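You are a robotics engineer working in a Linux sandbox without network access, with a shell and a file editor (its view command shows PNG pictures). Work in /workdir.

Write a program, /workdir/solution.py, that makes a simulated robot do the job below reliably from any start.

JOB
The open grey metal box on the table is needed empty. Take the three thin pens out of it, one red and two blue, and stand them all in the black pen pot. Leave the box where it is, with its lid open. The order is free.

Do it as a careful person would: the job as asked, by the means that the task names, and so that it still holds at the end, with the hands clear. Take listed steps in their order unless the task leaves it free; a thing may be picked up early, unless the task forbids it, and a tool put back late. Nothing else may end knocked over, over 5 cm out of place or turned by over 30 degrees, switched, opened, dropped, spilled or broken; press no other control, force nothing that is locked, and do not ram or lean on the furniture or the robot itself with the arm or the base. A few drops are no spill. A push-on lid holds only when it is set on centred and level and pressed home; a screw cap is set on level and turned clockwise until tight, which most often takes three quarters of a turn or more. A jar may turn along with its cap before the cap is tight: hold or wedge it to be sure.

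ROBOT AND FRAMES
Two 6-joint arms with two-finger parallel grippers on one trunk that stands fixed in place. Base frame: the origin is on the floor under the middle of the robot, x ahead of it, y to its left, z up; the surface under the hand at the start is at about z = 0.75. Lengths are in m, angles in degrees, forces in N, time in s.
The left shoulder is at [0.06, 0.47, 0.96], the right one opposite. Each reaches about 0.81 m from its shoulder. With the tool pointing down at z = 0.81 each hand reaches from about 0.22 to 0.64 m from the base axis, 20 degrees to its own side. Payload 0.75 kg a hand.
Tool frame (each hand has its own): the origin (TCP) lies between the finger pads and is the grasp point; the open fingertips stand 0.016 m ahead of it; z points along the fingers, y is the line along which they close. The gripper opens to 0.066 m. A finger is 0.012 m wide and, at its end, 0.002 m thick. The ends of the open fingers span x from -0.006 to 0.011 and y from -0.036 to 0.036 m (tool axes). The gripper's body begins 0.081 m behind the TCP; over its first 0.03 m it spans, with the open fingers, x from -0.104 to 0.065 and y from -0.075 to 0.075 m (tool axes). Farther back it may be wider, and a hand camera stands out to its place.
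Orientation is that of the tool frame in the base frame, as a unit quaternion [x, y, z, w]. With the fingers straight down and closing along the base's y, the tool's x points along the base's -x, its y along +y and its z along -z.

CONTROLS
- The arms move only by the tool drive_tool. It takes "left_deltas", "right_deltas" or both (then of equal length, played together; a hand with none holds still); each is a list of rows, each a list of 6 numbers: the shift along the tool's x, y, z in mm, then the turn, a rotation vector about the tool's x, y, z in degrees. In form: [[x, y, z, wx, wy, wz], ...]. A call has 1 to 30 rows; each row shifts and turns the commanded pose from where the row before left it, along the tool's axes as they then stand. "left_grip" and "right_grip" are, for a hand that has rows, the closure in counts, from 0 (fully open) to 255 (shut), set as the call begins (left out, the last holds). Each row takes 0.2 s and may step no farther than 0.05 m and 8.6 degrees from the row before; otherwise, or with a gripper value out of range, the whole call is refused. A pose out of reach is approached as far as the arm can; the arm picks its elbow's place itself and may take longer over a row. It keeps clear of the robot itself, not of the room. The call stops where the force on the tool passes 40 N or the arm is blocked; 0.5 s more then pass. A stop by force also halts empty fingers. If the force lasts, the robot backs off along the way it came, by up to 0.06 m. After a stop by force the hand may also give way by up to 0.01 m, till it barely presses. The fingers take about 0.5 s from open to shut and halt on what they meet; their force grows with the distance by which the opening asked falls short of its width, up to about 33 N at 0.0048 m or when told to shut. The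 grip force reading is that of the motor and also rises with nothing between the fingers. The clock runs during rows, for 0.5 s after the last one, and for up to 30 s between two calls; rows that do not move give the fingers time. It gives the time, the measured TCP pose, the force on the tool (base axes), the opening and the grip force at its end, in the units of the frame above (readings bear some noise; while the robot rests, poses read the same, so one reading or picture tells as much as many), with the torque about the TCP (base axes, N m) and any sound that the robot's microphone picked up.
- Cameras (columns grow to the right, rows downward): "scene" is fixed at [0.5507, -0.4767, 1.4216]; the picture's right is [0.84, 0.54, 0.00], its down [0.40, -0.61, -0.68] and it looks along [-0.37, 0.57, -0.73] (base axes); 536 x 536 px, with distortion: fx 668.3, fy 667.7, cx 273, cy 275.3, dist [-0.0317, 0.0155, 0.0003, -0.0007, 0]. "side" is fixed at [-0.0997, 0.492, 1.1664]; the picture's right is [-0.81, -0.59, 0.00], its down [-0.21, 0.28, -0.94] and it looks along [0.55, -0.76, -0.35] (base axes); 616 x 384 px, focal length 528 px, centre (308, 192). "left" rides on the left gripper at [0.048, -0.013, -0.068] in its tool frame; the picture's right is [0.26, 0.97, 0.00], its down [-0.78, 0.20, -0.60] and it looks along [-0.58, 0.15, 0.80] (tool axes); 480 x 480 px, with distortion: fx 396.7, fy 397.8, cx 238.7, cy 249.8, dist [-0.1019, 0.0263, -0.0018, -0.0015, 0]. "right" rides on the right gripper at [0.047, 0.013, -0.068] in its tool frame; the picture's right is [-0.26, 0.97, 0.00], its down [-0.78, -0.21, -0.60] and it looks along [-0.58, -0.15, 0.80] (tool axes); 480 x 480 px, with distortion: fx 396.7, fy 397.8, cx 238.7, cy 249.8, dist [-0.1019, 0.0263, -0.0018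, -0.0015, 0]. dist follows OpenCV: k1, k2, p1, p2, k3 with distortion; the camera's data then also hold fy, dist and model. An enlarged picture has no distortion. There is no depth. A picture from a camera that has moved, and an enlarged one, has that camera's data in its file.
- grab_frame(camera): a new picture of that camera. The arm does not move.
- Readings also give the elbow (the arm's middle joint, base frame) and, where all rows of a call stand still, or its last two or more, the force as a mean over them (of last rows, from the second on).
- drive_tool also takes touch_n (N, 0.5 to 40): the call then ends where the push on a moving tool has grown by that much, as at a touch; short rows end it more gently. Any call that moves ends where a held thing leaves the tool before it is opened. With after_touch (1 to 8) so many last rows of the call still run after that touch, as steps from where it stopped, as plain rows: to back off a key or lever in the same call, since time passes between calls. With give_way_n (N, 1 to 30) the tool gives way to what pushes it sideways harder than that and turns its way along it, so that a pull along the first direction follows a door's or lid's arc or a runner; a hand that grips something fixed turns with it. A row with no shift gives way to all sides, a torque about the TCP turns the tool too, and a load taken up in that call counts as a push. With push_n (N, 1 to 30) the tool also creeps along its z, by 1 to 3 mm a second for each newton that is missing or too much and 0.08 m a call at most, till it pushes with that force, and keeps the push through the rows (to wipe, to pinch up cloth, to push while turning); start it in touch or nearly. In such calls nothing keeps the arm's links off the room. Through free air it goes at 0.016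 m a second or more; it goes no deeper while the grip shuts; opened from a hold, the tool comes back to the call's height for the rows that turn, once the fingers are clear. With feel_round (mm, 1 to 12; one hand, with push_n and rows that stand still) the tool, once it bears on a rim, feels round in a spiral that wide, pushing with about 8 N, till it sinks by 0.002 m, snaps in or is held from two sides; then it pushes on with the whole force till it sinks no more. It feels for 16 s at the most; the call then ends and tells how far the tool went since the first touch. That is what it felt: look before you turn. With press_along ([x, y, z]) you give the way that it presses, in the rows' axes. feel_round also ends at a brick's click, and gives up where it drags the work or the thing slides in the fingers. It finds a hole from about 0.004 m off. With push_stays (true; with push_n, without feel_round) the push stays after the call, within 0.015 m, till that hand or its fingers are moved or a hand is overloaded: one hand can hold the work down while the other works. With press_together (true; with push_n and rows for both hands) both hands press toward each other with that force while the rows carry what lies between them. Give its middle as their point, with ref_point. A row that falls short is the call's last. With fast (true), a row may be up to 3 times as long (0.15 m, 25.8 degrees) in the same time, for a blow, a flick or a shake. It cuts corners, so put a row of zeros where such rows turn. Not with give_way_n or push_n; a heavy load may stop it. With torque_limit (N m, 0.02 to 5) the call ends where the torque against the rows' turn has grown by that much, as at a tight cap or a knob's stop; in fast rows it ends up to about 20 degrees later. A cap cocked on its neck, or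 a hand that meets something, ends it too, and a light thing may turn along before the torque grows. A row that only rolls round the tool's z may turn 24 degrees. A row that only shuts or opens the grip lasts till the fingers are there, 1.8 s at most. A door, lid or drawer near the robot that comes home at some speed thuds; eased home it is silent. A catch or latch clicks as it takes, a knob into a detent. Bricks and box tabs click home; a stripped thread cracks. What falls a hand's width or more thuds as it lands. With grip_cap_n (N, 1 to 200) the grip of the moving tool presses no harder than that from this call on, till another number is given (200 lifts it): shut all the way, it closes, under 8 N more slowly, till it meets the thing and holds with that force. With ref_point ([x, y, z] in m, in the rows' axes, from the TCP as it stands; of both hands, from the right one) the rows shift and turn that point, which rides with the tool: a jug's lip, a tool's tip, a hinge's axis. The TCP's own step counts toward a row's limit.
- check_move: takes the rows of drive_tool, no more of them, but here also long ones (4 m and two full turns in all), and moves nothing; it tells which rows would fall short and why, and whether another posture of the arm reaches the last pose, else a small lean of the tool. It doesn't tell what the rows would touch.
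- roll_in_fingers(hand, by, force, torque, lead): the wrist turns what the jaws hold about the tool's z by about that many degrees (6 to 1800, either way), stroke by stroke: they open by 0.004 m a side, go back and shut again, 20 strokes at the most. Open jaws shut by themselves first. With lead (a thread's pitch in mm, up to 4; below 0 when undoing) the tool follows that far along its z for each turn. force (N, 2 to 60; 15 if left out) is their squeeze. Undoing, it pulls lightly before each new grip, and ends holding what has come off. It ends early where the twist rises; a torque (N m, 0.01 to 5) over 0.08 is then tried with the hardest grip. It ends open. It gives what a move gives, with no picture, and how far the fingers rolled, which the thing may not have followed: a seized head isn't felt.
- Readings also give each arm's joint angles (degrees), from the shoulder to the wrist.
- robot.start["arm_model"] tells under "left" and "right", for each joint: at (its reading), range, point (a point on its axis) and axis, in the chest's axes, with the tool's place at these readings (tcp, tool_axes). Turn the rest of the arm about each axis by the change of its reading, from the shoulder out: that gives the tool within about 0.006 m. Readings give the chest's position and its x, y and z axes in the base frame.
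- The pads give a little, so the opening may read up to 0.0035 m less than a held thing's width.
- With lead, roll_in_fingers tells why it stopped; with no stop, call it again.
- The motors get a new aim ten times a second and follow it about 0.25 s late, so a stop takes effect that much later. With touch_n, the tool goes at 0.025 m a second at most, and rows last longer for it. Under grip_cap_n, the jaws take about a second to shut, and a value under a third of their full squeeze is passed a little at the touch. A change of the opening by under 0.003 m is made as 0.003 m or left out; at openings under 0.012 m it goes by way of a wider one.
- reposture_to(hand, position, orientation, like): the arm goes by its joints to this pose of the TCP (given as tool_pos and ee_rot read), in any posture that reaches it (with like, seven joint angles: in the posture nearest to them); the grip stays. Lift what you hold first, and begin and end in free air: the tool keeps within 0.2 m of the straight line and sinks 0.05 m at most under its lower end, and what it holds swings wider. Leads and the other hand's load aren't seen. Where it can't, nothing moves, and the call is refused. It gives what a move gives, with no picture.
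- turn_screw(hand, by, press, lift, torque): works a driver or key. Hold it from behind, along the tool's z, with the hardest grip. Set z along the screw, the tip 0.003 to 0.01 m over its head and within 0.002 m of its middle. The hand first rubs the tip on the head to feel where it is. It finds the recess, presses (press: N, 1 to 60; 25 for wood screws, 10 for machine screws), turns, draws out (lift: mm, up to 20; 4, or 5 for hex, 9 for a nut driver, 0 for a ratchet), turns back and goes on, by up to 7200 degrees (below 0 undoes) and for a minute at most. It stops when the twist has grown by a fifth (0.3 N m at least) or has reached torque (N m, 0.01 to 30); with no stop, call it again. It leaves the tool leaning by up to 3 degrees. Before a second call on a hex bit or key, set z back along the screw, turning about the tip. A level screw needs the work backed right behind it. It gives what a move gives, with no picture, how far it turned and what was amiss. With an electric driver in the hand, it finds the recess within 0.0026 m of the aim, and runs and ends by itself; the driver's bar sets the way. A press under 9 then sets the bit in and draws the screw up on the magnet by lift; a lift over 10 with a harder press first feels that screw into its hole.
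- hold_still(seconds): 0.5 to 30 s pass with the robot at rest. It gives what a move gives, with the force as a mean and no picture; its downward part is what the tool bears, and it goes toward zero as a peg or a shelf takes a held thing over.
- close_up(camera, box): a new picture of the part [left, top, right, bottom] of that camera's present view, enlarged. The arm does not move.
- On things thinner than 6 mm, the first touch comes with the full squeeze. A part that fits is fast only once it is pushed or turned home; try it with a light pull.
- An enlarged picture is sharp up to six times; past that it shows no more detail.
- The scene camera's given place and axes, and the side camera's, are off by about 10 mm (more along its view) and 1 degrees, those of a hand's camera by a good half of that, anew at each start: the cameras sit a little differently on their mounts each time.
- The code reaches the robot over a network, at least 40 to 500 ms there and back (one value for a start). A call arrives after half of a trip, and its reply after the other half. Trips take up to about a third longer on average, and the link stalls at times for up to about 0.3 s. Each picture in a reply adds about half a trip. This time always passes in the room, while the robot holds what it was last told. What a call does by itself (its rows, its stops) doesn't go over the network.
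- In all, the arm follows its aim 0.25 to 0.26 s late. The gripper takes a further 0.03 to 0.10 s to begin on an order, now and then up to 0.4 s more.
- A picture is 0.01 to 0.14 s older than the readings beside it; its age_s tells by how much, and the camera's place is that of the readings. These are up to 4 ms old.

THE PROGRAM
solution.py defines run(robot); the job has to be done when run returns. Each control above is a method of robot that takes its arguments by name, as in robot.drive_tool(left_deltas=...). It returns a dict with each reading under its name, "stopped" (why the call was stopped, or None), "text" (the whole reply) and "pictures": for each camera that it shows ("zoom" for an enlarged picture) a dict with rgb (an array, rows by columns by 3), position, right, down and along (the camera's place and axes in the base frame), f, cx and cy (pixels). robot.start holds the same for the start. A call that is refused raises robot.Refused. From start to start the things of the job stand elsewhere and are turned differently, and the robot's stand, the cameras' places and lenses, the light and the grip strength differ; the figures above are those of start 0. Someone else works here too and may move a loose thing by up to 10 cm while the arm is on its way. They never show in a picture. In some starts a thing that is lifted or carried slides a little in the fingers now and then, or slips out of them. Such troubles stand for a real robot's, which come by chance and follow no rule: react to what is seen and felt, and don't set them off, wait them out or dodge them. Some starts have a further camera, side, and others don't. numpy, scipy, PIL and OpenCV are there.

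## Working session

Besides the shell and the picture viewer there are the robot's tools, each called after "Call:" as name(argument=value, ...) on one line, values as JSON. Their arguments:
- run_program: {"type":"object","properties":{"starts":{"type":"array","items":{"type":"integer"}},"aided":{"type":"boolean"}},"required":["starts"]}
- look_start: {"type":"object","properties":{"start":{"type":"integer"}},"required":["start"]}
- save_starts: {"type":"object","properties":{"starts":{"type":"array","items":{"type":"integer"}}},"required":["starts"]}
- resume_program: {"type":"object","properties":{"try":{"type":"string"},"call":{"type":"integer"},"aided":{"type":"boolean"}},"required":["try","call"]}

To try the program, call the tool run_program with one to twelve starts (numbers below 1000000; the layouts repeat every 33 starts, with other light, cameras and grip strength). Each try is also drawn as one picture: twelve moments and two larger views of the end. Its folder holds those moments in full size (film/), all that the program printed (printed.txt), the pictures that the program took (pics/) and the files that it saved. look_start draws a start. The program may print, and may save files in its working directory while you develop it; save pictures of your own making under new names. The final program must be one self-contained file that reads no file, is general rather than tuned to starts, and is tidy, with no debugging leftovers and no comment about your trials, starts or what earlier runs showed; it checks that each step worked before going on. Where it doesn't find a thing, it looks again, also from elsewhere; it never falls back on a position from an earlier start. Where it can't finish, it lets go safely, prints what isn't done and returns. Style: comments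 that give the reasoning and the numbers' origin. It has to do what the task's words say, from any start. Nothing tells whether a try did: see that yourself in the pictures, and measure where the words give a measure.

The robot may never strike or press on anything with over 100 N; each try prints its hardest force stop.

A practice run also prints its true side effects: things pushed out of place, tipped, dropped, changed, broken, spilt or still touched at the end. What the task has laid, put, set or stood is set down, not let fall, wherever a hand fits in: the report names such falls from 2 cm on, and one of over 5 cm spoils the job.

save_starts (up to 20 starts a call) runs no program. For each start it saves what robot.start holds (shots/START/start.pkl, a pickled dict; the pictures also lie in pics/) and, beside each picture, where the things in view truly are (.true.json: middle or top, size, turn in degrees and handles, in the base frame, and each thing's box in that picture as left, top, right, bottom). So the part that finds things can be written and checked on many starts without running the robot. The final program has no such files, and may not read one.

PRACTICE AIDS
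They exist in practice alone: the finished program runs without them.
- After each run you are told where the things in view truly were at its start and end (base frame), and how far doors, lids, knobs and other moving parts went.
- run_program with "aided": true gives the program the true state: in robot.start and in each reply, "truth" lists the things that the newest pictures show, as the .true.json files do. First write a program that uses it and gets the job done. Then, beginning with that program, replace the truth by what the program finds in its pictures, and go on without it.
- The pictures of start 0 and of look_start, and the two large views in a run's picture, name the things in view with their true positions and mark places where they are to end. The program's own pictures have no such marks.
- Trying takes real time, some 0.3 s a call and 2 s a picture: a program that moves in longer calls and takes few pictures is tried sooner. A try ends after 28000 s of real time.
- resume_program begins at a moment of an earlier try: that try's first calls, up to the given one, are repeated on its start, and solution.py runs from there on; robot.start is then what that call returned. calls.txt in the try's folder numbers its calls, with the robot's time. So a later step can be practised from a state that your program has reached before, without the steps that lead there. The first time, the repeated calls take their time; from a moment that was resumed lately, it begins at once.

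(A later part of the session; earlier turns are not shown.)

```bash
cd /workdir && sed -n 1220,1690p solution.py
```

```text
        return held.hold @ frame_of(match.mean[6:])

    def track_held(self, view, held):
        """Whether the held pen shows in another camera's view. If so, it tells the hand's error."""
        origin = frame(held.arm.tool[:3, 3], np.eye(3))
        pen = np.linalg.inv(origin) @ held.arm.tool @ held.hold

        def shape(eye, _):
            outline = pen_outline(carried(np.linalg.inv(pen), eye[None])[0], held.colour)
            outline.points, outline.along = carried(pen, outline.points), outline.along @ pen[:3, :3].T
            return outline

        match = self.fit(view.within(origin), held.arm.side, shape)
        if is_good(match):
            self.belief.absorb(view.camera, held.arm.side, match)
        return is_good(match)

    def pens_in_pot(self, view, colours):
        """Colour and frame (from the pot's origin) of as many of these pens as show in the pot."""
        pot, pens = self.belief['pot'][:3], []
        # A pen may lean on the rim or stand nearly upright among the others, toward any side.
        frames = leaning_pen(np.arange(8) * 45 * DEG, np.array([[REST_LEAN], [8 * DEG]])).reshape(-1, 4, 4)
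        guesses = [pen_pose(pot + each[:3, 3], each[:3, 0]) for each in frames]
        barrel = np.array([x * X + 0.003 * out for x in np.linspace(BARREL_START, RING, 8)
                           for out in (Y, Z, -Y, -Z)])
        for colour in colours:
            finds = [self.seek(view, lambda eye, _: pen_outline(eye, colour), guess,
                               spread(10, 10, 3, 0.1, 8, 22)) for guess in guesses]
            # The mesh and the other pens offer edges enough, so the barrel's colour has to be there too.
            finds = [found for found in finds if found.match.score > 4
                     and lookup(view.coloured(colour), view.pixels(found.match.mean, barrel)).mean() > 0.4]
            if finds:
                state = best_of(finds).match.mean
                view.cover(view.pixels(state, PEN_CORNERS), margin=0)
                pens.append((colour, shifted(frame_of(state[6:]), -pot)))
        return pens


# ---------------------------------------------------------------------------- the job

Held = namedtuple('Held', 'arm colour hold tries')
ATTEMPTS = 18  # three pens, each perhaps laid down on the way, and a dozen troubles
PATIENCE = 3  # tries of the same thing in the same way
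CLOSE = 0.4  # from here a pen is 10 pixels wide in a hand's camera
HELD_GAP = (0.005, 0.016)  # a pen is 0.010 thick, 0.012 with its clip, and the pads give by up to 0.0035


class Job:
    """The steps of the job, each of which checks that it worked or raises Trouble."""

    def __init__(self, robot):
        self.robot, self.belief = robot, Belief()
        self.table = Planner(self.belief)
        self.eyes = Eyes(robot, self.table)
        self.arms = [Arm(robot, 'left'), Arm(robot, 'right')]
        self.parked = {}  # arm: the point that its camera looks at
        self.held = None
        self.failures = []  # arm and place of each pick that failed

    # ---- moving

    def other(self, arm):
        return self.arms[arm is self.arms[0]]

    def true_tool(self, arm):
        """The tool's frame as read, corrected by what the cameras have shown of its error."""
        error = self.belief[arm.side]
        return frame(arm.tool[:3, 3] + error[:3], axes_of(error) @ arm.tool[:3, :3])

    def move(self, arm, path, **options):
        before = arm.joints
        self.parked.pop(arm, None)
        stopped = arm.follow(path, **options)
        # The hand's error changes with posture: by about 3 mm and 1 deg over half a radian.
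        self.belief.fade(arm.side, 0.997 * np.exp(-((arm.joints - before) ** 2).sum() / 4), HAND_ERROR)
        if stopped:
            raise Trouble(f'the {arm.side} arm was stopped: {stopped}')

    def travel(self, arm, tool):
        """Go to a distant tool frame, where the hand's error is not known yet."""
        hold = self.held.hold if self.held and self.held.arm is arm else None
        self.move(arm, self.table.plan_route(arm, arm.inverse(tool), hold), step=0.045)

    def straight_path(self, arm, tool):
        """Joint angles that take the true tool straight to a frame, or None if it can't get there so."""
        error = self.belief[arm.side]
        shift = tool[:3, 3] - error[:3] - arm.tool[:3, 3]
        twist = Rotation.from_matrix(axes_of(error).T @ tool[:3, :3] @ arm.tool[:3, :3].T).as_rotvec()
        count = int(max(np.linalg.norm(shift) / 0.015, np.linalg.norm(twist) / (3 * DEG))) + 1
        shares = np.linspace(0, 1, count + 1)[1:, None]
        path = arm.inverse(frame(arm.tool[:3, 3] + shares * shift,
                                 Rotation.from_rotvec(shares * twist).as_matrix() @ arm.tool[:3, :3]))
        steady = abs(np.diff(np.r_[[arm.joints], path], axis=0)).max() < 40 * DEG
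        return path if steady and joint_margin(path).min() > -5 * DEG else None

    def slide(self, arm, tool, pressing=False):
        path = self.straight_path(arm, tool)
        if path is None:
            raise Trouble(f'the {arm.side} arm is at the end of its reach')
        self.move(arm, path, pressing=pressing)

    def approach(self, arm, tool):
        """Go to a frame: straight if it is near, else by a planned route. Returns whether it was near."""
        if are_near(self.true_tool(arm), tool, 0.045, 25 * DEG) and self.straight_path(arm, tool) is not None:
            self.slide(arm, tool)
            return True
        self.travel(arm, tool)
        return False

    def press(self, arm, tool, depth=0.004):
        """Aim at a frame's place, but only a little below the height that the hand has.

        The arm is a spring of 1 N/mm at a reach of 0.5 m, and stiffens as the cube toward its shoulder.
        """
        depth *= min(np.linalg.norm((arm.tool[:3, 3] - arm.shoulder)[:2]) / 0.5, 1) ** 3
        self.slide(arm, shifted(tool, (self.true_tool(arm)[2, 3] - tool[2, 3] - depth) * Z), pressing=True)

    def lower(self, arm, tools):
        """Go down through these frames till the hand is held up. Returns its height over the last one.

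        In free air, friction reads as up to 8 N upward and makes the arm lag by up to 9 mm,
        but there it follows on when it is sent deeper.
        """
        def height():
            return self.true_tool(arm)[2, 3]

        def follows(tool):
            before = height()
            self.slide(arm, tool, pressing=True)
            return height() < before - 0.002

        for tool in tools:
            moved = follows(tool)
            lags = height() > tool[2, 3] + 0.008
            if arm.force[2] > 12 or (lags and not (moved and follows(shifted(tool, -0.005 * Z)))):
                self.press(arm, tool, 0.002)  # takes the push off
                break
        return height() - tools[-1][2, 3]

    def park(self, arm):
        """Take an empty hand out of the way, to watch the pot (at first, the table's middle) from there."""
        target = np.array([0.43, 0, TABLE + 0.05])
        if 'pot' in self.belief:
            target = self.belief['pot'][:3] + POT_RIM * Z
        if arm not in self.parked or apart(self.parked[arm], target) > 0.12:
            scene_camera = np.array(self.robot.start['pictures']['scene']['position'])
            self.travel(arm, self.table.plan_park(arm, target, scene_camera))
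            arm.set_gap(FULL_GAP)
            self.parked[arm] = target

    # ---- looking round

    def close_views(self):
        """Views of the hands' cameras from place after place over the table."""
        # The fingers cover so much of a picture that it shows only half of the box.
        targets = [to_world(self.belief[name], offset * Y) for name, offset in
                   (('box', 0.06), ('box', -0.06), ('pot', 0)) if name in self.belief]
        targets += [np.array([x, y, TABLE]) for y in (0.0, 0.2, -0.2, 0.4, -0.4) for x in (0.35, 0.55)]
        for target in targets:
            tool, cost, arm = cheapest((*self.table.plan_view(arm, target), arm) for arm in self.arms)
            if cost < IMPOSSIBLE:
                self.park(self.other(arm))
                self.travel(arm, tool)
                yield self.eyes.hand_view(arm)

    def look_into_pot(self, view):
        """The colours that show of the pens stood in the pot. If all do, their places are noted."""
        pens = self.eyes.pens_in_pot(view, [colour for colour, _ in self.table.standing])
        if len(pens) == len(self.table.standing):
            self.table.standing = pens
        return Counter(colour for colour, _ in pens)

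    def survey(self):
        """Look from more and more places till a pen shows lying about, or all show in the pot."""
        table, unseen = self.table, ['box', 'pot']
        for arm in self.arms:
            self.park(arm)
        for view in itertools.chain(self.eyes.still_views(self.arms), self.close_views()):
            shown = [name for name in ('box', 'pot') if self.eyes.find(view, name)]
            unseen = [name for name in unseen if name not in shown]
            if unseen:
                continue
            self.eyes.find_pens(view)
            for name in list(table.lying):
                # Before a pen is given up, it is looked at from close by.
                limit = PATIENCE if apart(view.eye, self.belief[name]) < CLOSE else PATIENCE - 1
                if all(self.misses(arm, name) >= limit for arm in self.arms):
                    del table.lying[name]
            if table.lying:
                return
            # One pen in the pot may have hidden another. From afar they can't be told apart.
            if 'pot' in shown and apart(view.eye, self.belief['pot']) < CLOSE:
                table.seen_in_pot |= self.look_into_pot(view)
                if not table.missing():
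                    return

    # ---- handling pens

    def check_held(self, arm):
        if not HELD_GAP[0] < arm.gap < HELD_GAP[1]:
            raise Trouble(f'there is no pen in the {arm.side} hand')

    def misses(self, arm, name):
        """How often this arm has failed to take a pen from where this one lies."""
        return sum(apart(place, self.belief[name]) < 0.03 for each, place in self.failures if each is arm)

    def choose(self, arms, names):
        """The easiest pick: arm, pen, grasp, and whether to sweep the pen aside first.

        A pen is laid down on the way, or swept aside, only if that is clearly easier.
        """
        table, plans = self.table, []
        for way, extra in (('direct', 0), ('relay', 2), ('sweep', 1)):
            takers, sweeps = table.takers(self.arms) if way == 'relay' else None, way == 'sweep'
            for arm, name in itertools.product(arms, names):
                grasp, cost = table.plan_sweep(arm, name) if sweeps else table.plan_pick(arm, name, takers)
                if cost < IMPOSSIBLE and self.misses(arm, name) < PATIENCE:
                    # Where plain picks keep failing, another pen may lie against this one.
                    doubt = self.misses(arm, name) * (0.1 if sweeps else 1.5)
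                    plans.append(((arm, name, grasp, sweeps), cost + extra + doubt))
            if plans and cheapest(plans)[1] < AWKWARD:
                break
        if not plans:
            self.failures += [(arm, self.belief[name][:3]) for arm in arms for name in names] * (PATIENCE - 1)
            raise Trouble('no hand can take a pen')
        return cheapest(plans)[0]

    def look_at_pen(self, arm, name, close=False):
        view = self.eyes.hand_view(arm)
        self.belief.loosen('box', NUDGED / 2)
        box_shows = self.eyes.find(view, 'box', far=not close)
        # From close by, too little of the box shows to be sure of it.
        if not box_shows and not close and self.table.over_box(self.belief[name][:3]):
            raise Trouble('the box is not where it was')
        if not self.eyes.track_pen(view, name):
            raise Trouble('the pen is not where it was')

    def sweep(self, arm, name, grasp):
        """Hook the fingers over a pen and draw it aside. Returns the tool's frame at the end."""
        def tool(share):
            lean = grasp[2] * (1 - share * 2 / 3)
            return surface_tool(self.table.swept(name, grasp, share), hold_frame(*grasp[:2]), lean)

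        arm.set_gap(SWEEP_GAP)
        # A wall that is in the way guides the finger down; the soft arm gives.
        for distance in (0.025, 0.012, 0.0):
            self.slide(arm, backed_off(tool(0), distance), pressing=True)
        self.press(arm, tool(0))
        arm.set_gap(HOOK_GAP)
        for share in (0, 0.3, 0.6, 1):
            self.press(arm, tool(share))
        return tool(1)

    def pinch(self, arm, tool):
        """Shut the fingers on a pen that lies between them."""
        # The fingertips must get past the pen's middle, so they are sent a little into what it lies on.
        # A leaning hand rests on one finger, and can go deeper once that has come nearer to the pen.
        for gap in (0.018, 0):
            self.press(arm, tool)
            arm.set_gap(gap)
            if arm.gap > max(gap + 0.004, HELD_GAP[1]):  # friction on the surface holds the fingers back
                self.slide(arm, shifted(self.true_tool(arm), 0.0015 * Z), pressing=True)
        self.check_held(arm)

    def pick(self, arm, name, grasp, sweeps):
        """Take a lying pen and lift it. The aim is corrected by two looks on the way down."""
        def aim():
            return surface_tool(frame_of(self.belief[name]), hold_frame(*grasp[:2]), grasp[2])

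        self.park(self.other(arm))
        arm.set_gap(PICK_GAP)
        self.travel(arm, backed_off(aim(), PICK_LOOKS[0]))
        for _ in range(3):
            self.look_at_pen(arm, name)
            if sweeps or self.table.grasp_cost(arm, name, grasp) > AWKWARD:
                grasp, sweeps = self.choose([arm], [name])[2:]
            if are_near(backed_off(aim(), PICK_LOOKS[0]), self.true_tool(arm), 0.035, 20 * DEG):
                break
            self.approach(arm, backed_off(aim(), PICK_LOOKS[0]))
        self.slide(arm, backed_off(aim(), PICK_LOOKS[1]))
        before = aim()
        self.look_at_pen(arm, name, close=True)
        tool = aim()
        if not are_near(before, tool, 0.025, 15 * DEG):
            raise Trouble('the pen is not where it was')
        if sweeps:
            tool = self.sweep(arm, name, grasp)
        else:
            self.slide(arm, backed_off(tool, 0.018))  # the fingertips are still 8 mm over the pen
            self.lower(arm, [backed_off(tool, distance) for distance in (0.008, 0.004, 0.0)])
        self.pinch(arm, tool)
        self.held = Held(arm, self.table.lying.pop(name), hold_frame(*grasp[:2]), 0)
        self.slide(arm, shifted(tool, LIFT * Z))

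    def look_at_hand(self):
        """Check the held pen. Returns the view past it."""
        self.check_held(self.held.arm)
        view = self.eyes.hand_view(self.held.arm)
        hold = self.eyes.measure_hold(view, self.held)
        if hold is not None:
            self.held = self.held._replace(hold=hold)
        return view

    def watch(self):
        """Measure pot and held pen together, so that the errors of hand and cameras drop out."""
        own, pot_seen, pen_seen = self.look_at_hand(), 0, 0
        self.belief.loosen('pot', NUDGED)
        for view in self.eyes.still_views([self.other(self.held.arm)]):
            pot_seen += self.eyes.find(view, 'pot')
            pen_seen += self.eyes.track_held(view, self.held)
            if min(pot_seen, pen_seen) >= 2:
                break
        if not pot_seen:
            raise Trouble('the pot is not in sight')
        if not pen_seen and not self.eyes.find(own, 'pot', far=False):
            raise Trouble('the pen does not show together with the pot')

    def hover(self, stand):
        """Bring the held pen over the pot. Returns the stand, as corrected by the looks there."""
        table, arm = self.table, self.held.arm
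        self.travel(arm, table.stand_tools(self.held.hold, stand)[0])
        for _ in range(4):
            self.watch()
            stand, cost = table.plan_stand(arm, self.held.hold, near=stand)
            if cost >= IMPOSSIBLE:
                raise Trouble('the pot is out of reach from this side')
            if self.approach(arm, table.stand_tools(self.held.hold, stand)[0]):
                return stand
        raise Trouble('the pen does not come to rest over the pot')

    def insert(self, stand):
        """Lower the held pen to the pot's floor, and check that the pot is still round it."""
        arm, pot = self.held.arm, self.belief['pot'][:3]
        hover, tool = self.table.stand_tools(self.held.hold, stand)
        # Under the rim, steps of at most 18 mm limit the push on anything that is in the way.
        depths = HOVER + np.array([0.01, 0.028, 0.046, 0.062, 0.078, POT_RIM - POT_FLOOR])
        way = (tool - hover)[:3, 3]
        short = self.lower(arm, [shifted(hover, way * share) for share in depths / depths[-1]])
        self.check_held(arm)
        # A pen is set down, not let fall. Only the last try may leave it to slide down along another one.
        if short > (0.015 if self.held.tries < PATIENCE else 0.04):
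            self.table.blocked.append(stand[0])
            raise Trouble('something is in the way in the pot')
        for view in self.eyes.still_views([self.other(arm)]):
            if self.eyes.find(view, 'pot'):
                break
        if apart(self.belief['pot'], pot) > POT_RADIUS / 2:
            raise Trouble('the pot is not where it was')

    def stand(self, stand):
        """Stand the held pen in the pot, and look whether all pens put there show."""
        table, arm, colour = self.table, self.held.arm, self.held.colour
        stand = self.hover(stand)
        self.insert(stand)
        arm.set_gap(RELEASE_GAP)
        self.held = None
        if sum(each == colour for each, _ in table.standing) == PENS[colour]:  # this one had come out again
            table.standing = [pen for pen in table.standing if pen[0] != colour]
        table.standing.append((colour, shifted(table.stand_pen(stand), -self.belief['pot'][:3])))
        for tool in way_out(self.true_tool(arm)):
            self.slide(arm, tool)
        arm.set_gap(FULL_GAP)
        view = self.eyes.hand_view(arm)
        self.belief.loosen('pot', NUDGED)
        table.seen_in_pot = self.look_into_pot(view) if self.eyes.find(view, 'pot') else Counter()

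    def lay_down(self):
        """Lay the held pen down, if possible where it can be taken with a hold that suits the pot."""
        table, arm, hold = self.table, self.held.arm, self.held.hold
        for takers in (table.takers(self.arms), []):
            lay, cost = table.plan_lay(arm, hold, takers)
            if cost < IMPOSSIBLE:
                break
        else:
            raise Trouble('there is no place to lay the pen down')
        tool = surface_tool(table.laid_pen(lay), hold, lay[3])
        self.travel(arm, shifted(tool, LIFT * Z))
        self.slide(arm, shifted(tool, 0.02 * Z))
        # The hand's height is known less well here, so it feels its way down.
        self.lower(arm, [shifted(tool, height * Z) for height in np.arange(0.008, -0.03, -0.004)])
        arm.set_gap(PICK_GAP)
        self.held = None
        table.lying.clear()
        self.slide(arm, backed_off(tool, PICK_LOOKS[0]))

    def put_away(self):
        """Stand the held pen in the pot or, if this hold does not allow that, lay it down."""
        self.look_at_hand()
        stand, cost = self.table.plan_stand(self.held.arm, self.held.hold)
        self.held = self.held._replace(tries=self.held.tries + 1)
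        if cost < IMPOSSIBLE and self.held.tries <= PATIENCE:
            self.stand(stand)
        else:
            self.lay_down()

    # ---- the whole

    def recover(self):
        """Get the hands clear after a trouble, keeping a pen that is still held."""
        self.table.lying.clear()
        if self.held and self.held.arm.gap < HELD_GAP[0]:
            self.held = None
        for arm in self.arms:
            if arm not in self.parked:
                if not self.held and arm.gap < PICK_GAP - 0.005:
                    arm.set_gap(RELEASE_GAP)
                # Straight up, as far as that goes: 0.15 m takes a pen out of the pot.
                rise = np.clip(TABLE + 0.27 - arm.tool[2, 3], 0, 0.15)
                for share in (1, 0.7, 0.4, 0.2):
                    path = self.straight_path(arm, shifted(self.true_tool(arm), share * rise * Z))
                    if path is not None and joint_margin(path[-1]) > min(joint_margin(arm.joints) - DEG, 0):
                        self.move(arm, path)
                        break

    def next_pen(self):
        """Deal with one pen. Returns whether there may be more to do."""
        if not self.held:
            if not self.table.lying:
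                self.survey()
            if not self.table.lying:
                return False
            arm, name, grasp, sweeps = self.choose(self.arms, self.table.lying)
            place = self.belief[name][:3]
            try:
                self.pick(arm, name, grasp, sweeps)
            finally:
                if not self.held:
                    self.failures.append((arm, place))
        self.put_away()
        return bool(self.table.missing())

    def stand_clear(self):
        """End with empty hands, away from everything."""
        if self.held:
            self.lay_down()
        for arm in self.arms:
            self.park(arm)

    def repeat(self, step, attempts):
        """Do a step till it has no more to do, getting clear after each trouble. Returns the last trouble."""
        trouble = None
        for _ in range(attempts):
            try:
                if trouble:
                    self.recover()
                trouble = None
                if not step():
                    break
            except (Trouble, self.robot.Refused) as caught:
                trouble = caught
        return trouble

    def do(self):
        """Do the job, and print what is not done or not confirmed."""
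        for arm in self.arms:
            self.eyes.calibrate(arm)
        trouble = self.repeat(self.next_pen, ATTEMPTS)
        if trouble:
            self.repeat(self.recover, 1)
        trouble = self.repeat(self.stand_clear, 3) or trouble
        left_out = PENS - Counter(colour for colour, _ in self.table.standing)
        for colour in left_out.elements():
            print(f'Not done: a {colour} pen could not be stood in the pot.')
        for colour in (self.table.missing() - left_out).elements():
            print(f'Not confirmed: a {colour} pen was stood in the pot, but does not show among the others.')
        if trouble:
            print('Last trouble:', trouble)


def run(robot):
    Job(robot).do()
```

```bash
cd /workdir && cat runs/024_start2422/calls.txt | cut -c1-160
```

```text
1 3.8 s drive_tool
2 4.0 s grab_frame
3 6.5 s drive_tool
4 6.7 s grab_frame
5 10.9 s drive_tool
6 11.1 s grab_frame
7 13.5 s drive_tool
8 13.7 s grab_frame
9 20.8 s drive_tool
10 21.7 s drive_tool
11 24.2 s drive_tool
12 31.1 s drive_tool
13 32.8 s drive_tool
14 34.8 s drive_tool
15 35.0 s grab_frame
16 50.5 s drive_tool
17 52.4 s drive_tool
18 56.3 s drive_tool
19 63.1 s drive_tool
20 65.7 s drive_tool
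21 65.8 s grab_frame
22 68.5 s drive_tool
23 68.6 s grab_frame
24 70.6 s drive_tool
25 71.7 s drive_tool
26 72.8 s drive_tool
27 73.9 s drive_tool
28 75.0 s drive_tool
29 78.2 s drive_tool
30 79.3 s drive_tool
31 81.8 s drive_tool
32 84.1 s drive_tool
33 84.3 s grab_frame
34 90.0 s drive_tool
35 90.2 s grab_frame
36 90.7 s grab_frame
37 91.3 s grab_frame
38 93.3 s drive_tool
39 95.4 s drive_tool
40 96.5 s drive_tool
41 97.6 s drive_tool
42 98.7 s drive_tool
43 99.8 s drive_tool
44 100.9 s drive_tool
45 101.1 s grab_frame
46 103.5 s drive_tool
47 105.0 s drive_tool
48 107.3 s drive_tool
49 109.4 s drive_tool
50 109.6 s grab_frame
51 118.0 s drive_tool
52 124.7 s drive_tool
53 124.9 s grab_frame
54 127.8 s drive_tool
55 127.9 s grab_frame
56 129.9 s drive_tool
57 131.1 s drive_tool
58 132.2 s drive_tool
59 133.2 s drive_tool
60 134.3 s drive_tool
61 136.9 s drive_tool
62 138.0 s drive_tool
63 140.5 s drive_tool
64 142.7 s drive_tool
65 144.8 s drive_tool
66 148.2 s drive_tool
67 155.2 s drive_tool
68 157.5 s drive_tool
69 159.6 s drive_tool
70 159.8 s grab_frame
71 169.5 s drive_tool
72 176.4 s drive_tool
73 180.1 s drive_tool
74 180.3 s grab_frame
75 185.4 s drive_tool
76 185.6 s grab_frame
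77 188.4 s drive_tool
78 188.6 s grab_frame
79 190.7 s drive_tool
80 191.8 s drive_tool
81 192.9 s drive_tool
82 194.1 s drive_tool
83 195.2 s drive_tool
84 197.8 s drive_tool
85 198.9 s drive_tool
86 201.7 s drive_tool
87 203.9 s drive_tool
88 206.0 s drive_tool
89 209.1 s drive_tool
90 216.0 s drive_tool
91 218.3 s drive_tool
92 220.4 s drive_tool
93 220.6 s grab_frame
94 228.3 s drive_tool
95 235.2 s drive_tool
96 237.4 s drive_tool
97 237.6 s grab_frame
98 240.0 s drive_tool
99 240.2 s grab_frame
100 242.3 s drive_tool
101 243.4 s drive_tool
102 244.5 s drive_tool
103 245.6 s drive_tool
104 246.7 s drive_tool
105 249.2 s drive_tool
106 250.3 s drive_tool
107 252.6 s drive_tool
108 254.9 s drive_tool
109 255.1 s grab_frame
110 262.7 s drive_tool
111 265.9 s drive_tool
112 266.1 s grab_frame
113 266.6 s grab_frame
114 267.3 s grab_frame
115 269.4 s drive_tool
116 271.3 s drive_tool
117 272.6 s drive_tool
118 273.9 s drive_tool
119 275.2 s drive_tool
120 276.5 s drive_tool
121 277.9 s drive_tool
122 278.1 s grab_frame
123 281.3 s drive_tool
124 282.8 s drive_tool
125 285.1 s drive_tool
126 287.2 s drive_tool
127 287.4 s grab_frame
128 298.4 s drive_tool
129 300.9 s drive_tool
130 302.8 s drive_tool
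131 303.0 s grab_frame
132 305.4 s grab_frame
133 312.5 s drive_tool
134 319.4 s drive_tool
135 320.7 s drive_tool
136 320.9 s grab_frame
137 325.9 s drive_tool
138 326.1 s grab_frame
139 329.0 s drive_tool
140 329.1 s grab_frame
141 331.2 s drive_tool
142 332.3 s drive_tool
143 333.4 s drive_tool
144 334.5 s drive_tool
145 335.6 s drive_tool
146 338.4 s drive_tool
147 340.0 s drive_tool
148 342.7 s drive_tool
149 344.8 s drive_tool
150 345.0 s grab_frame
151 351.3 s drive_tool
152 351.5 s grab_frame
153 351.9 s grab_frame
154 352.5 s grab_frame
155 354.6 s drive_tool
156 356.6 s drive_tool
157 357.9 s drive_tool
158 359.2 s drive_tool
159 360.7 s drive_tool
160 362.0 s drive_tool
161 363.3 s drive_tool
162 363.5 s grab_frame
163 365.9 s drive_tool
164 367.4 s drive_tool
165 369.7 s drive_tool
166 371.8 s drive_tool
167 372.0 s grab_frame
168 384.6 s drive_tool
169 387.4 s drive_tool
170 389.4 s drive_tool
```

Call:
run_program(starts=[3300,3334,3368,3402,3436,3475,3509,3546,3580,3615,3651,3685])

```text
start 3300: the program ran to its end; ended at 340 s after 135 calls; force stops 0; side effects: none; picture: runs/025_start3300/film.png
truly, at the start (base frame, m): pen middle [0.4, 0.0, 0.759], turned 0.0 degrees; pen pot top [0.377, -0.154, 0.754], turned -100.0 degrees; pen middle [0.4, 0.05, 0.759], turned 0.0 degrees; pen middle [0.4, 0.1, 0.759], turned 0.0 degrees; pen pot middle [0.377, -0.154, 0.799], turned -100.0 degrees; cash box hook middle [0.309, 0.139, 0.782], turned to 70.0 degrees (shut 0.0, open 70.0); cash box lid middle [0.53, 0.05, 0.883], turned to 105.0 degrees (shut 0.0, open 105.0); cash box middle [0.402, 0.05, 0.776], turned -90.0 degrees; right drawer of the table middle [0.498, -0.34, 0.655], slid to 0.0 (shut 0.0, open 0.31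)
truly, at the end (base frame, m): pen middle [0.382, -0.148, 0.812], turned -93.0 degrees; pen pot top [0.377, -0.153, 0.754], turned -101.0 degrees; pen middle [0.371, -0.149, 0.813], turned -90.0 degrees; pen middle [0.368, -0.167, 0.815], turned 129.0 degrees; pen pot middle [0.377, -0.153, 0.799], turned -101.0 degrees; cash box hook middle [0.309, 0.14, 0.782], turned to 70.0 degrees (shut 0.0, open 70.0)
truly, parts that move: cash box hook turns from 0 (shut) to 70 (open) degrees: 70 at the start, 70 to 70 on the way, 70 at the end; cash box lid turns from 0 (shut) to 105 (open) degrees: 105 at the start, 105 to 105 on the way, 105 at the end; right drawer of the table slides from 0 (shut) to 310 (open) mm: 0 at the start, 0 to 0 on the way, 0 at the end; left drawer of the table slides from 0 (shut) to 310 (open) mm: 0 at the start, 0 to 0 on the way, 0 at the end

start 3334: the program ran to its end; ended at 258 s after 124 calls; force stops 0; side effects: none; picture: runs/025_start3334/film.png
truly, at the start (base frame, m): pen middle [0.45, 0.02, 0.759], turned 0.0 degrees; pen pot top [0.475, -0.155, 0.754], turned -8.0 degrees; pen middle [0.45, 0.07, 0.759], turned 0.0 degrees; pen middle [0.45, 0.12, 0.759], turned 0.0 degrees; cash box hook middle [0.359, 0.159, 0.782], turned to 70.0 degrees (shut 0.0, open 70.0); pen pot middle [0.475, -0.155, 0.799], turned -8.0 degrees; cash box lid middle [0.58, 0.07, 0.883], turned to 105.0 degrees (shut 0.0, open 105.0); cash box middle [0.452, 0.07, 0.776], turned -90.0 degrees
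truly, at the end (base frame, m): pen middle [0.477, -0.16, 0.813], turned 146.0 degrees; pen pot top [0.475, -0.153, 0.754], turned -6.0 degrees; pen middle [0.501, -0.154, 0.821], turned 113.0 degrees; pen middle [0.463, -0.151, 0.814], turned 63.0 degrees
truly, parts that move: cash box hook turns from 0 (shut) to 70 (open) degrees: 70 at the start, 70 to 70 on the way, 70 at the end; cash box lid turns from 0 (shut) to 105 (open) degrees: 105 at the start, 105 to 105 on the way, 105 at the end

start 3368: the program ran to its end; ended at 242 s after 119 calls; force stops 0; side effects: none; picture: runs/025_start3368/film.png
truly, at the start (base frame, m): pen middle [0.5, 0.178, 0.759], turned 0.0 degrees; pen pot top [0.414, -0.094, 0.754], turned 174.0 degrees; pen middle [0.5, 0.228, 0.759], turned 0.0 degrees; pen middle [0.5, 0.278, 0.759], turned 0.0 degrees; pen pot middle [0.414, -0.094, 0.799], turned 174.0 degrees; cash box hook middle [0.409, 0.317, 0.782], turned to 70.0 degrees (shut 0.0, open 70.0); cash box lid middle [0.63, 0.228, 0.883], turned to 105.0 degrees (shut 0.0, open 105.0); cash box middle [0.502, 0.228, 0.776], turned -90.0 degrees
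truly, at the end (base frame, m): pen middle [0.402, -0.105, 0.815], turned 114.0 degrees; pen pot top [0.414, -0.094, 0.754], turned 174.0 degrees; pen middle [0.416, -0.099, 0.812], turned 105.0 degrees; pen middle [0.434, -0.11, 0.822], turned 93.0 degrees; cash box hook middle [0.409, 0.317, 0.782], turned to 70.0 degrees (shut 0.0, open 70.0)
truly, parts that move: cash box hook turns from 0 (shut) to 70 (open) degrees: 70 at the start, 70 to 70 on the way, 70 at the end; cash box lid turns from 0 (shut) to 105 (open) degrees: 105 at the start, 105 to 105 on the way, 105 at the end

start 3402: the program ran to its end; ended at 1104 s after 364 calls; force stops 0; side effects: none; picture: runs/025_start3402/film.png
truly, at the start (base frame, m): pen middle [0.575, 0.1, 0.759], turned 0.0 degrees; pen pot top [0.475, -0.045, 0.754], turned 169.0 degrees; pen middle [0.575, 0.15, 0.759], turned 0.0 degrees; pen middle [0.575, 0.2, 0.759], turned 0.0 degrees; pen pot middle [0.475, -0.045, 0.799], turned 169.0 degrees; cash box hook middle [0.484, 0.239, 0.782], turned to 70.0 degrees (shut 0.0, open 70.0); cash box middle [0.577, 0.15, 0.776], turned -90.0 degrees; cash box lid middle [0.705, 0.15, 0.883], turned to 105.0 degrees (shut 0.0, open 105.0); small flat parcel middle [0.626, -0.344, 0.761], turned -108.0 degrees
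truly, at the end (base frame, m): pen middle [0.568, 0.149, 0.758], turned -1.0 degrees; pen pot top [0.475, -0.045, 0.754], turned 169.0 degrees; pen middle [0.57, 0.162, 0.76], turned -1.0 degrees; pen middle [0.479, -0.049, 0.813], turned 154.0 degrees; cash box hook middle [0.485, 0.239, 0.782], turned to 70.0 degrees (shut 0.0, open 70.0)
truly, parts that move: cash box hook turns from 0 (shut) to 70 (open) degrees: 70 at the start, 70 to 70 on the way, 70 at the end; cash box lid turns from 0 (shut) to 105 (open) degrees: 105 at the start, 105 to 105 on the way, 105 at the end
Not done: a red pen could not be stood in the pot.
Not done: a blue pen could not be stood in the pot.

start 3436: the program ran to its end; ended at 243 s after 117 calls; force stops 0; side effects: none; picture: runs/025_start3436/film.png
truly, at the start (base frame, m): pen middle [0.45, -0.043, 0.759], turned 0.0 degrees; pen pot top [0.35, -0.262, 0.754], turned -89.0 degrees; pen middle [0.45, 0.007, 0.759], turned 0.0 degrees; pen middle [0.45, 0.057, 0.759], turned 0.0 degrees; cash box hook middle [0.359, 0.096, 0.782], turned to 70.0 degrees (shut 0.0, open 70.0); pen pot middle [0.35, -0.262, 0.799], turned -89.0 degrees; cash box middle [0.452, 0.007, 0.776], turned -90.0 degrees; cash box lid middle [0.58, 0.007, 0.883], turned to 105.0 degrees (shut 0.0, open 105.0)
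truly, at the end (base frame, m): pen middle [0.346, -0.259, 0.813], turned -63.0 degrees; pen pot top [0.35, -0.262, 0.754], turned -89.0 degrees; pen middle [0.357, -0.251, 0.814], turned -55.0 degrees; pen middle [0.33, -0.262, 0.816], turned -76.0 degrees; pen pot middle [0.35, -0.262, 0.799], turned -89.0 degrees; long flat parcel middle [0.686, -0.357, 0.814], turned -54.0 degrees; square parcel middle [0.648, -0.531, 0.77], turned -95.0 degrees; red basket middle [0.71, -0.41, 0.81], turned -90.0 degrees
truly, parts that move: cash box hook turns from 0 (shut) to 70 (open) degrees: 70 at the start, 70 to 70 on the way, 70 at the end; cash box lid turns from 0 (shut) to 105 (open) degrees: 105 at the start, 105 to 105 on the way, 105 at the end

start 3475: the program ran to its end; ended at 284 s after 126 calls; force stops 0; side effects: none; picture: runs/025_start3475/film.png
truly, at the start (base frame, m): pen middle [0.45, 0.118, 0.759], turned 0.0 degrees; pen pot top [0.365, -0.035, 0.754], turned 132.0 degrees; pen middle [0.45, 0.168, 0.759], turned 0.0 degrees; pen middle [0.45, 0.218, 0.759], turned 0.0 degrees; pen pot middle [0.365, -0.035, 0.799], turned 132.0 degrees; cash box hook middle [0.359, 0.257, 0.782], turned to 70.0 degrees (shut 0.0, open 70.0); cash box lid middle [0.58, 0.168, 0.883], turned to 105.0 degrees (shut 0.0, open 105.0); cash box middle [0.452, 0.168, 0.776], turned -90.0 degrees
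truly, at the end (base frame, m): pen middle [0.368, -0.046, 0.814], turned 170.0 degrees; pen pot top [0.365, -0.035, 0.754], turned 132.0 degrees; pen middle [0.372, -0.031, 0.813], turned 159.0 degrees; pen middle [0.387, -0.024, 0.82], turned 153.0 degrees; cash box lid middle [0.581, 0.168, 0.883], turned to 105.0 degrees (shut 0.0, open 105.0); cash box hook middle [0.36, 0.258, 0.782], turned to 70.0 degrees (shut 0.0, open 70.0); cash box middle [0.452, 0.168, 0.776], turned -90.0 degrees
truly, parts that move: cash box hook turns from 0 (shut) to 70 (open) degrees: 70 at the start, 70 to 70 on the way, 70 at the end; cash box lid turns from 0 (shut) to 105 (open) degrees: 105 at the start, 105 to 105 on the way, 105 at the end

start 3509: the program ran to its end; ended at 275 s after 121 calls; force stops 0; side effects: none; picture: runs/025_start3509/film.png
truly, at the start (base frame, m): pen middle [0.358, 0.0, 0.759], turned 0.0 degrees; pen pot top [0.418, -0.224, 0.754], turned 3.0 degrees; pen middle [0.358, 0.05, 0.759], turned 0.0 degrees; pen middle [0.358, 0.1, 0.759], turned 0.0 degrees; cash box lid middle [0.488, 0.05, 0.883], turned to 105.0 degrees (shut 0.0, open 105.0); cash box hook middle [0.267, 0.139, 0.782], turned to 70.0 degrees (shut 0.0, open 70.0); cash box middle [0.36, 0.05, 0.776], turned -90.0 degrees; pen pot middle [0.418, -0.224, 0.799], turned 3.0 degrees
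truly, at the end (base frame, m): pen middle [0.414, -0.219, 0.813], turned -95.0 degrees; pen pot top [0.416, -0.224, 0.754], turned 2.0 degrees; pen middle [0.404, -0.218, 0.814], turned -96.0 degrees; pen middle [0.414, -0.23, 0.817], turned -44.0 degrees; pen pot middle [0.416, -0.224, 0.799], turned 2.0 degrees
truly, parts that move: cash box lid turns from 0 (shut) to 105 (open) degrees: 105 at the start, 105 to 105 on the way, 105 at the end; cash box hook turns from 0 (shut) to 70 (open) degrees: 70 at the start, 70 to 70 on the way, 70 at the end

start 3546: the program ran to its end; ended at 246 s after 121 calls; force stops 0; side effects: none; picture: runs/025_start3546/film.png
truly, at the start (base frame, m): pen middle [0.385, 0.1, 0.759], turned 0.0 degrees; pen pot top [0.265, -0.068, 0.754], turned 163.0 degrees; pen middle [0.385, 0.15, 0.759], turned 0.0 degrees; pen middle [0.385, 0.2, 0.759], turned 0.0 degrees; pen pot middle [0.265, -0.068, 0.799], turned 163.0 degrees; cash box lid middle [0.515, 0.15, 0.883], turned to 105.0 degrees (shut 0.0, open 105.0); cash box hook middle [0.294, 0.239, 0.782], turned to 70.0 degrees (shut 0.0, open 70.0); cash box middle [0.387, 0.15, 0.776], turned -90.0 degrees
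truly, at the end (base frame, m): pen middle [0.271, -0.073, 0.813], turned 81.0 degrees; pen pot top [0.265, -0.068, 0.754], turned 163.0 degrees; pen middle [0.282, -0.073, 0.815], turned 88.0 degrees; pen middle [0.261, -0.072, 0.813], turned 81.0 degrees; cash box hook middle [0.294, 0.239, 0.782], turned to 70.0 degrees (shut 0.0, open 70.0)
truly, parts that move: cash box lid turns from 0 (shut) to 105 (open) degrees: 105 at the start, 105 to 105 on the way, 105 at the end; cash box hook turns from 0 (shut) to 70 (open) degrees: 70 at the start, 70 to 70 on the way, 70 at the end

start 3580: the program ran to its end; ended at 252 s after 120 calls; force stops 0; side effects: none; picture: runs/025_start3580/film.png
truly, at the start (base frame, m): pen middle [0.45, -0.122, 0.759], turned 0.0 degrees; pen pot top [0.436, -0.344, 0.754], turned 115.0 degrees; pen middle [0.45, -0.072, 0.759], turned 0.0 degrees; pen middle [0.45, -0.022, 0.759], turned 0.0 degrees; pen pot middle [0.436, -0.344, 0.799], turned 115.0 degrees; cash box hook middle [0.359, 0.017, 0.782], turned to 70.0 degrees (shut 0.0, open 70.0); cash box lid middle [0.58, -0.072, 0.883], turned to 105.0 degrees (shut 0.0, open 105.0); cash box middle [0.452, -0.072, 0.776], turned -90.0 degrees; small flat parcel middle [0.626, -0.395, 0.761], turned -108.0 degrees; long flat parcel middle [0.686, -0.407, 0.814], turned -54.0 degrees; red basket middle [0.71, -0.46, 0.81], turned -90.0 degrees
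truly, at the end (base frame, m): pen middle [0.443, -0.345, 0.812], turned 139.0 degrees; pen pot top [0.436, -0.344, 0.754], turned 115.0 degrees; pen middle [0.434, -0.357, 0.814], turned 147.0 degrees; pen middle [0.462, -0.341, 0.821], turned 119.0 degrees; pen pot middle [0.436, -0.344, 0.799], turned 115.0 degrees; long flat parcel middle [0.686, -0.407, 0.814], turned -54.0 degrees; small flat parcel middle [0.626, -0.395, 0.761], turned -108.0 degrees; red basket middle [0.71, -0.46, 0.81], turned -90.0 degrees; square parcel middle [0.648, -0.581, 0.77], turned -95.0 degrees; thin stick parcel middle [0.693, -0.522, 0.766], turned -18.0 degrees; cash box lid middle [0.58, -0.072, 0.883], turned to 105.0 degrees (shut 0.0, open 105.0)
truly, parts that move: cash box hook turns from 0 (shut) to 70 (open) degrees: 70 at the start, 70 to 70 on the way, 70 at the end; cash box lid turns from 0 (shut) to 105 (open) degrees: 105 at the start, 105 to 105 on the way, 105 at the end

start 3615: the program ran to its end; ended at 254 s after 122 calls; force stops 0; side effects: none; picture: runs/025_start3615/film.png
truly, at the start (base frame, m): pen middle [0.45, 0.181, 0.759], turned 0.0 degrees; pen pot top [0.38, -0.128, 0.754], turned 135.0 degrees; pen middle [0.45, 0.231, 0.759], turned 0.0 degrees; pen middle [0.45, 0.281, 0.759], turned 0.0 degrees; cash box hook middle [0.359, 0.32, 0.782], turned to 70.0 degrees (shut 0.0, open 70.0); pen pot middle [0.38, -0.128, 0.799], turned 135.0 degrees; cash box lid middle [0.58, 0.231, 0.883], turned to 105.0 degrees (shut 0.0, open 105.0); cash box middle [0.452, 0.231, 0.776], turned -90.0 degrees
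truly, at the end (base frame, m): pen middle [0.377, -0.134, 0.813], turned 125.0 degrees; pen pot top [0.38, -0.128, 0.754], turned 135.0 degrees; pen middle [0.396, -0.128, 0.814], turned 110.0 degrees; pen middle [0.37, -0.142, 0.815], turned 129.0 degrees; cash box hook middle [0.359, 0.32, 0.782], turned to 70.0 degrees (shut 0.0, open 70.0); cash box lid middle [0.581, 0.231, 0.883], turned to 105.0 degrees (shut 0.0, open 105.0); cash box middle [0.452, 0.231, 0.776], turned -90.0 degrees; pen pot middle [0.38, -0.128, 0.799], turned 135.0 degrees; small flat parcel middle [0.626, -0.395, 0.761], turned -108.0 degrees; long flat parcel middle [0.686, -0.407, 0.814], turned -54.0 degrees
truly, parts that move: cash box hook turns from 0 (shut) to 70 (open) degrees: 70 at the start, 70 to 70 on the way, 70 at the end; cash box lid turns from 0 (shut) to 105 (open) degrees: 105 at the start, 105 to 105 on the way, 105 at the end

start 3651: the program ran to its end; ended at 279 s after 121 calls; force stops 0; side effects: none; picture: runs/025_start3651/film.png
truly, at the start (base frame, m): pen middle [0.369, 0.0, 0.759], turned 0.0 degrees; pen pot top [0.384, -0.318, 0.754], turned -67.0 degrees; pen middle [0.369, 0.05, 0.759], turned 0.0 degrees; pen middle [0.369, 0.1, 0.759], turned 0.0 degrees; cash box lid middle [0.499, 0.05, 0.883], turned to 105.0 degrees (shut 0.0, open 105.0); cash box hook middle [0.278, 0.139, 0.782], turned to 70.0 degrees (shut 0.0, open 70.0); cash box middle [0.371, 0.05, 0.776], turned -90.0 degrees; pen pot middle [0.384, -0.318, 0.799], turned -67.0 degrees
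truly, at the end (base frame, m): pen middle [0.393, -0.319, 0.812], turned 123.0 degrees; pen pot top [0.384, -0.318, 0.754], turned -67.0 degrees; pen middle [0.38, -0.33, 0.814], turned 135.0 degrees; pen middle [0.383, -0.318, 0.816], turned 130.0 degrees; pen pot middle [0.384, -0.318, 0.799], turned -67.0 degrees
truly, parts that move: cash box lid turns from 0 (shut) to 105 (open) degrees: 105 at the start, 105 to 105 on the way, 105 at the end; cash box hook turns from 0 (shut) to 70 (open) degrees: 70 at the start, 70 to 70 on the way, 70 at the end

start 3685: the program ran to its end; ended at 398 s after 194 calls; force stops 0; side effects: none; picture: runs/025_start3685/film.png
truly, at the start (base frame, m): pen middle [0.45, -0.086, 0.759], turned 0.0 degrees; pen pot top [0.375, -0.358, 0.754], turned 145.0 degrees; pen middle [0.45, -0.036, 0.759], turned 0.0 degrees; pen middle [0.45, 0.014, 0.759], turned 0.0 degrees; pen pot middle [0.375, -0.358, 0.799], turned 145.0 degrees; cash box hook middle [0.359, 0.053, 0.782], turned to 70.0 degrees (shut 0.0, open 70.0); small flat parcel middle [0.626, -0.344, 0.761], turned -108.0 degrees; long flat parcel middle [0.686, -0.356, 0.814], turned -54.0 degrees; cash box lid middle [0.58, -0.036, 0.883], turned to 105.0 degrees (shut 0.0, open 105.0); cash box middle [0.452, -0.036, 0.776], turned -90.0 degrees; red basket middle [0.71, -0.41, 0.81], turned -90.0 degrees; square parcel middle [0.648, -0.531, 0.77], turned -95.0 degrees; thin stick parcel middle [0.693, -0.472, 0.766], turned -18.0 degrees; big parcel middle [0.77, -0.357, 0.786], turned -90.0 degrees; tiny parcel middle [0.734, -0.535, 0.761], turned -1.0 degrees
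truly, at the end (base frame, m): pen middle [0.383, -0.354, 0.812], turned 155.0 degrees; pen pot top [0.375, -0.358, 0.754], turned 145.0 degrees; pen middle [0.39, -0.373, 0.819], turned 166.0 degrees; pen middle [0.373, -0.371, 0.814], turned 151.0 degrees; pen pot middle [0.375, -0.358, 0.799], turned 145.0 degrees
truly, parts that move: cash box hook turns from 0 (shut) to 70 (open) degrees: 70 at the start, 70 to 70 on the way, 70 at the end; cash box lid turns from 0 (shut) to 105 (open) degrees: 105 at the start, 105 to 105 on the way, 105 at the end
```

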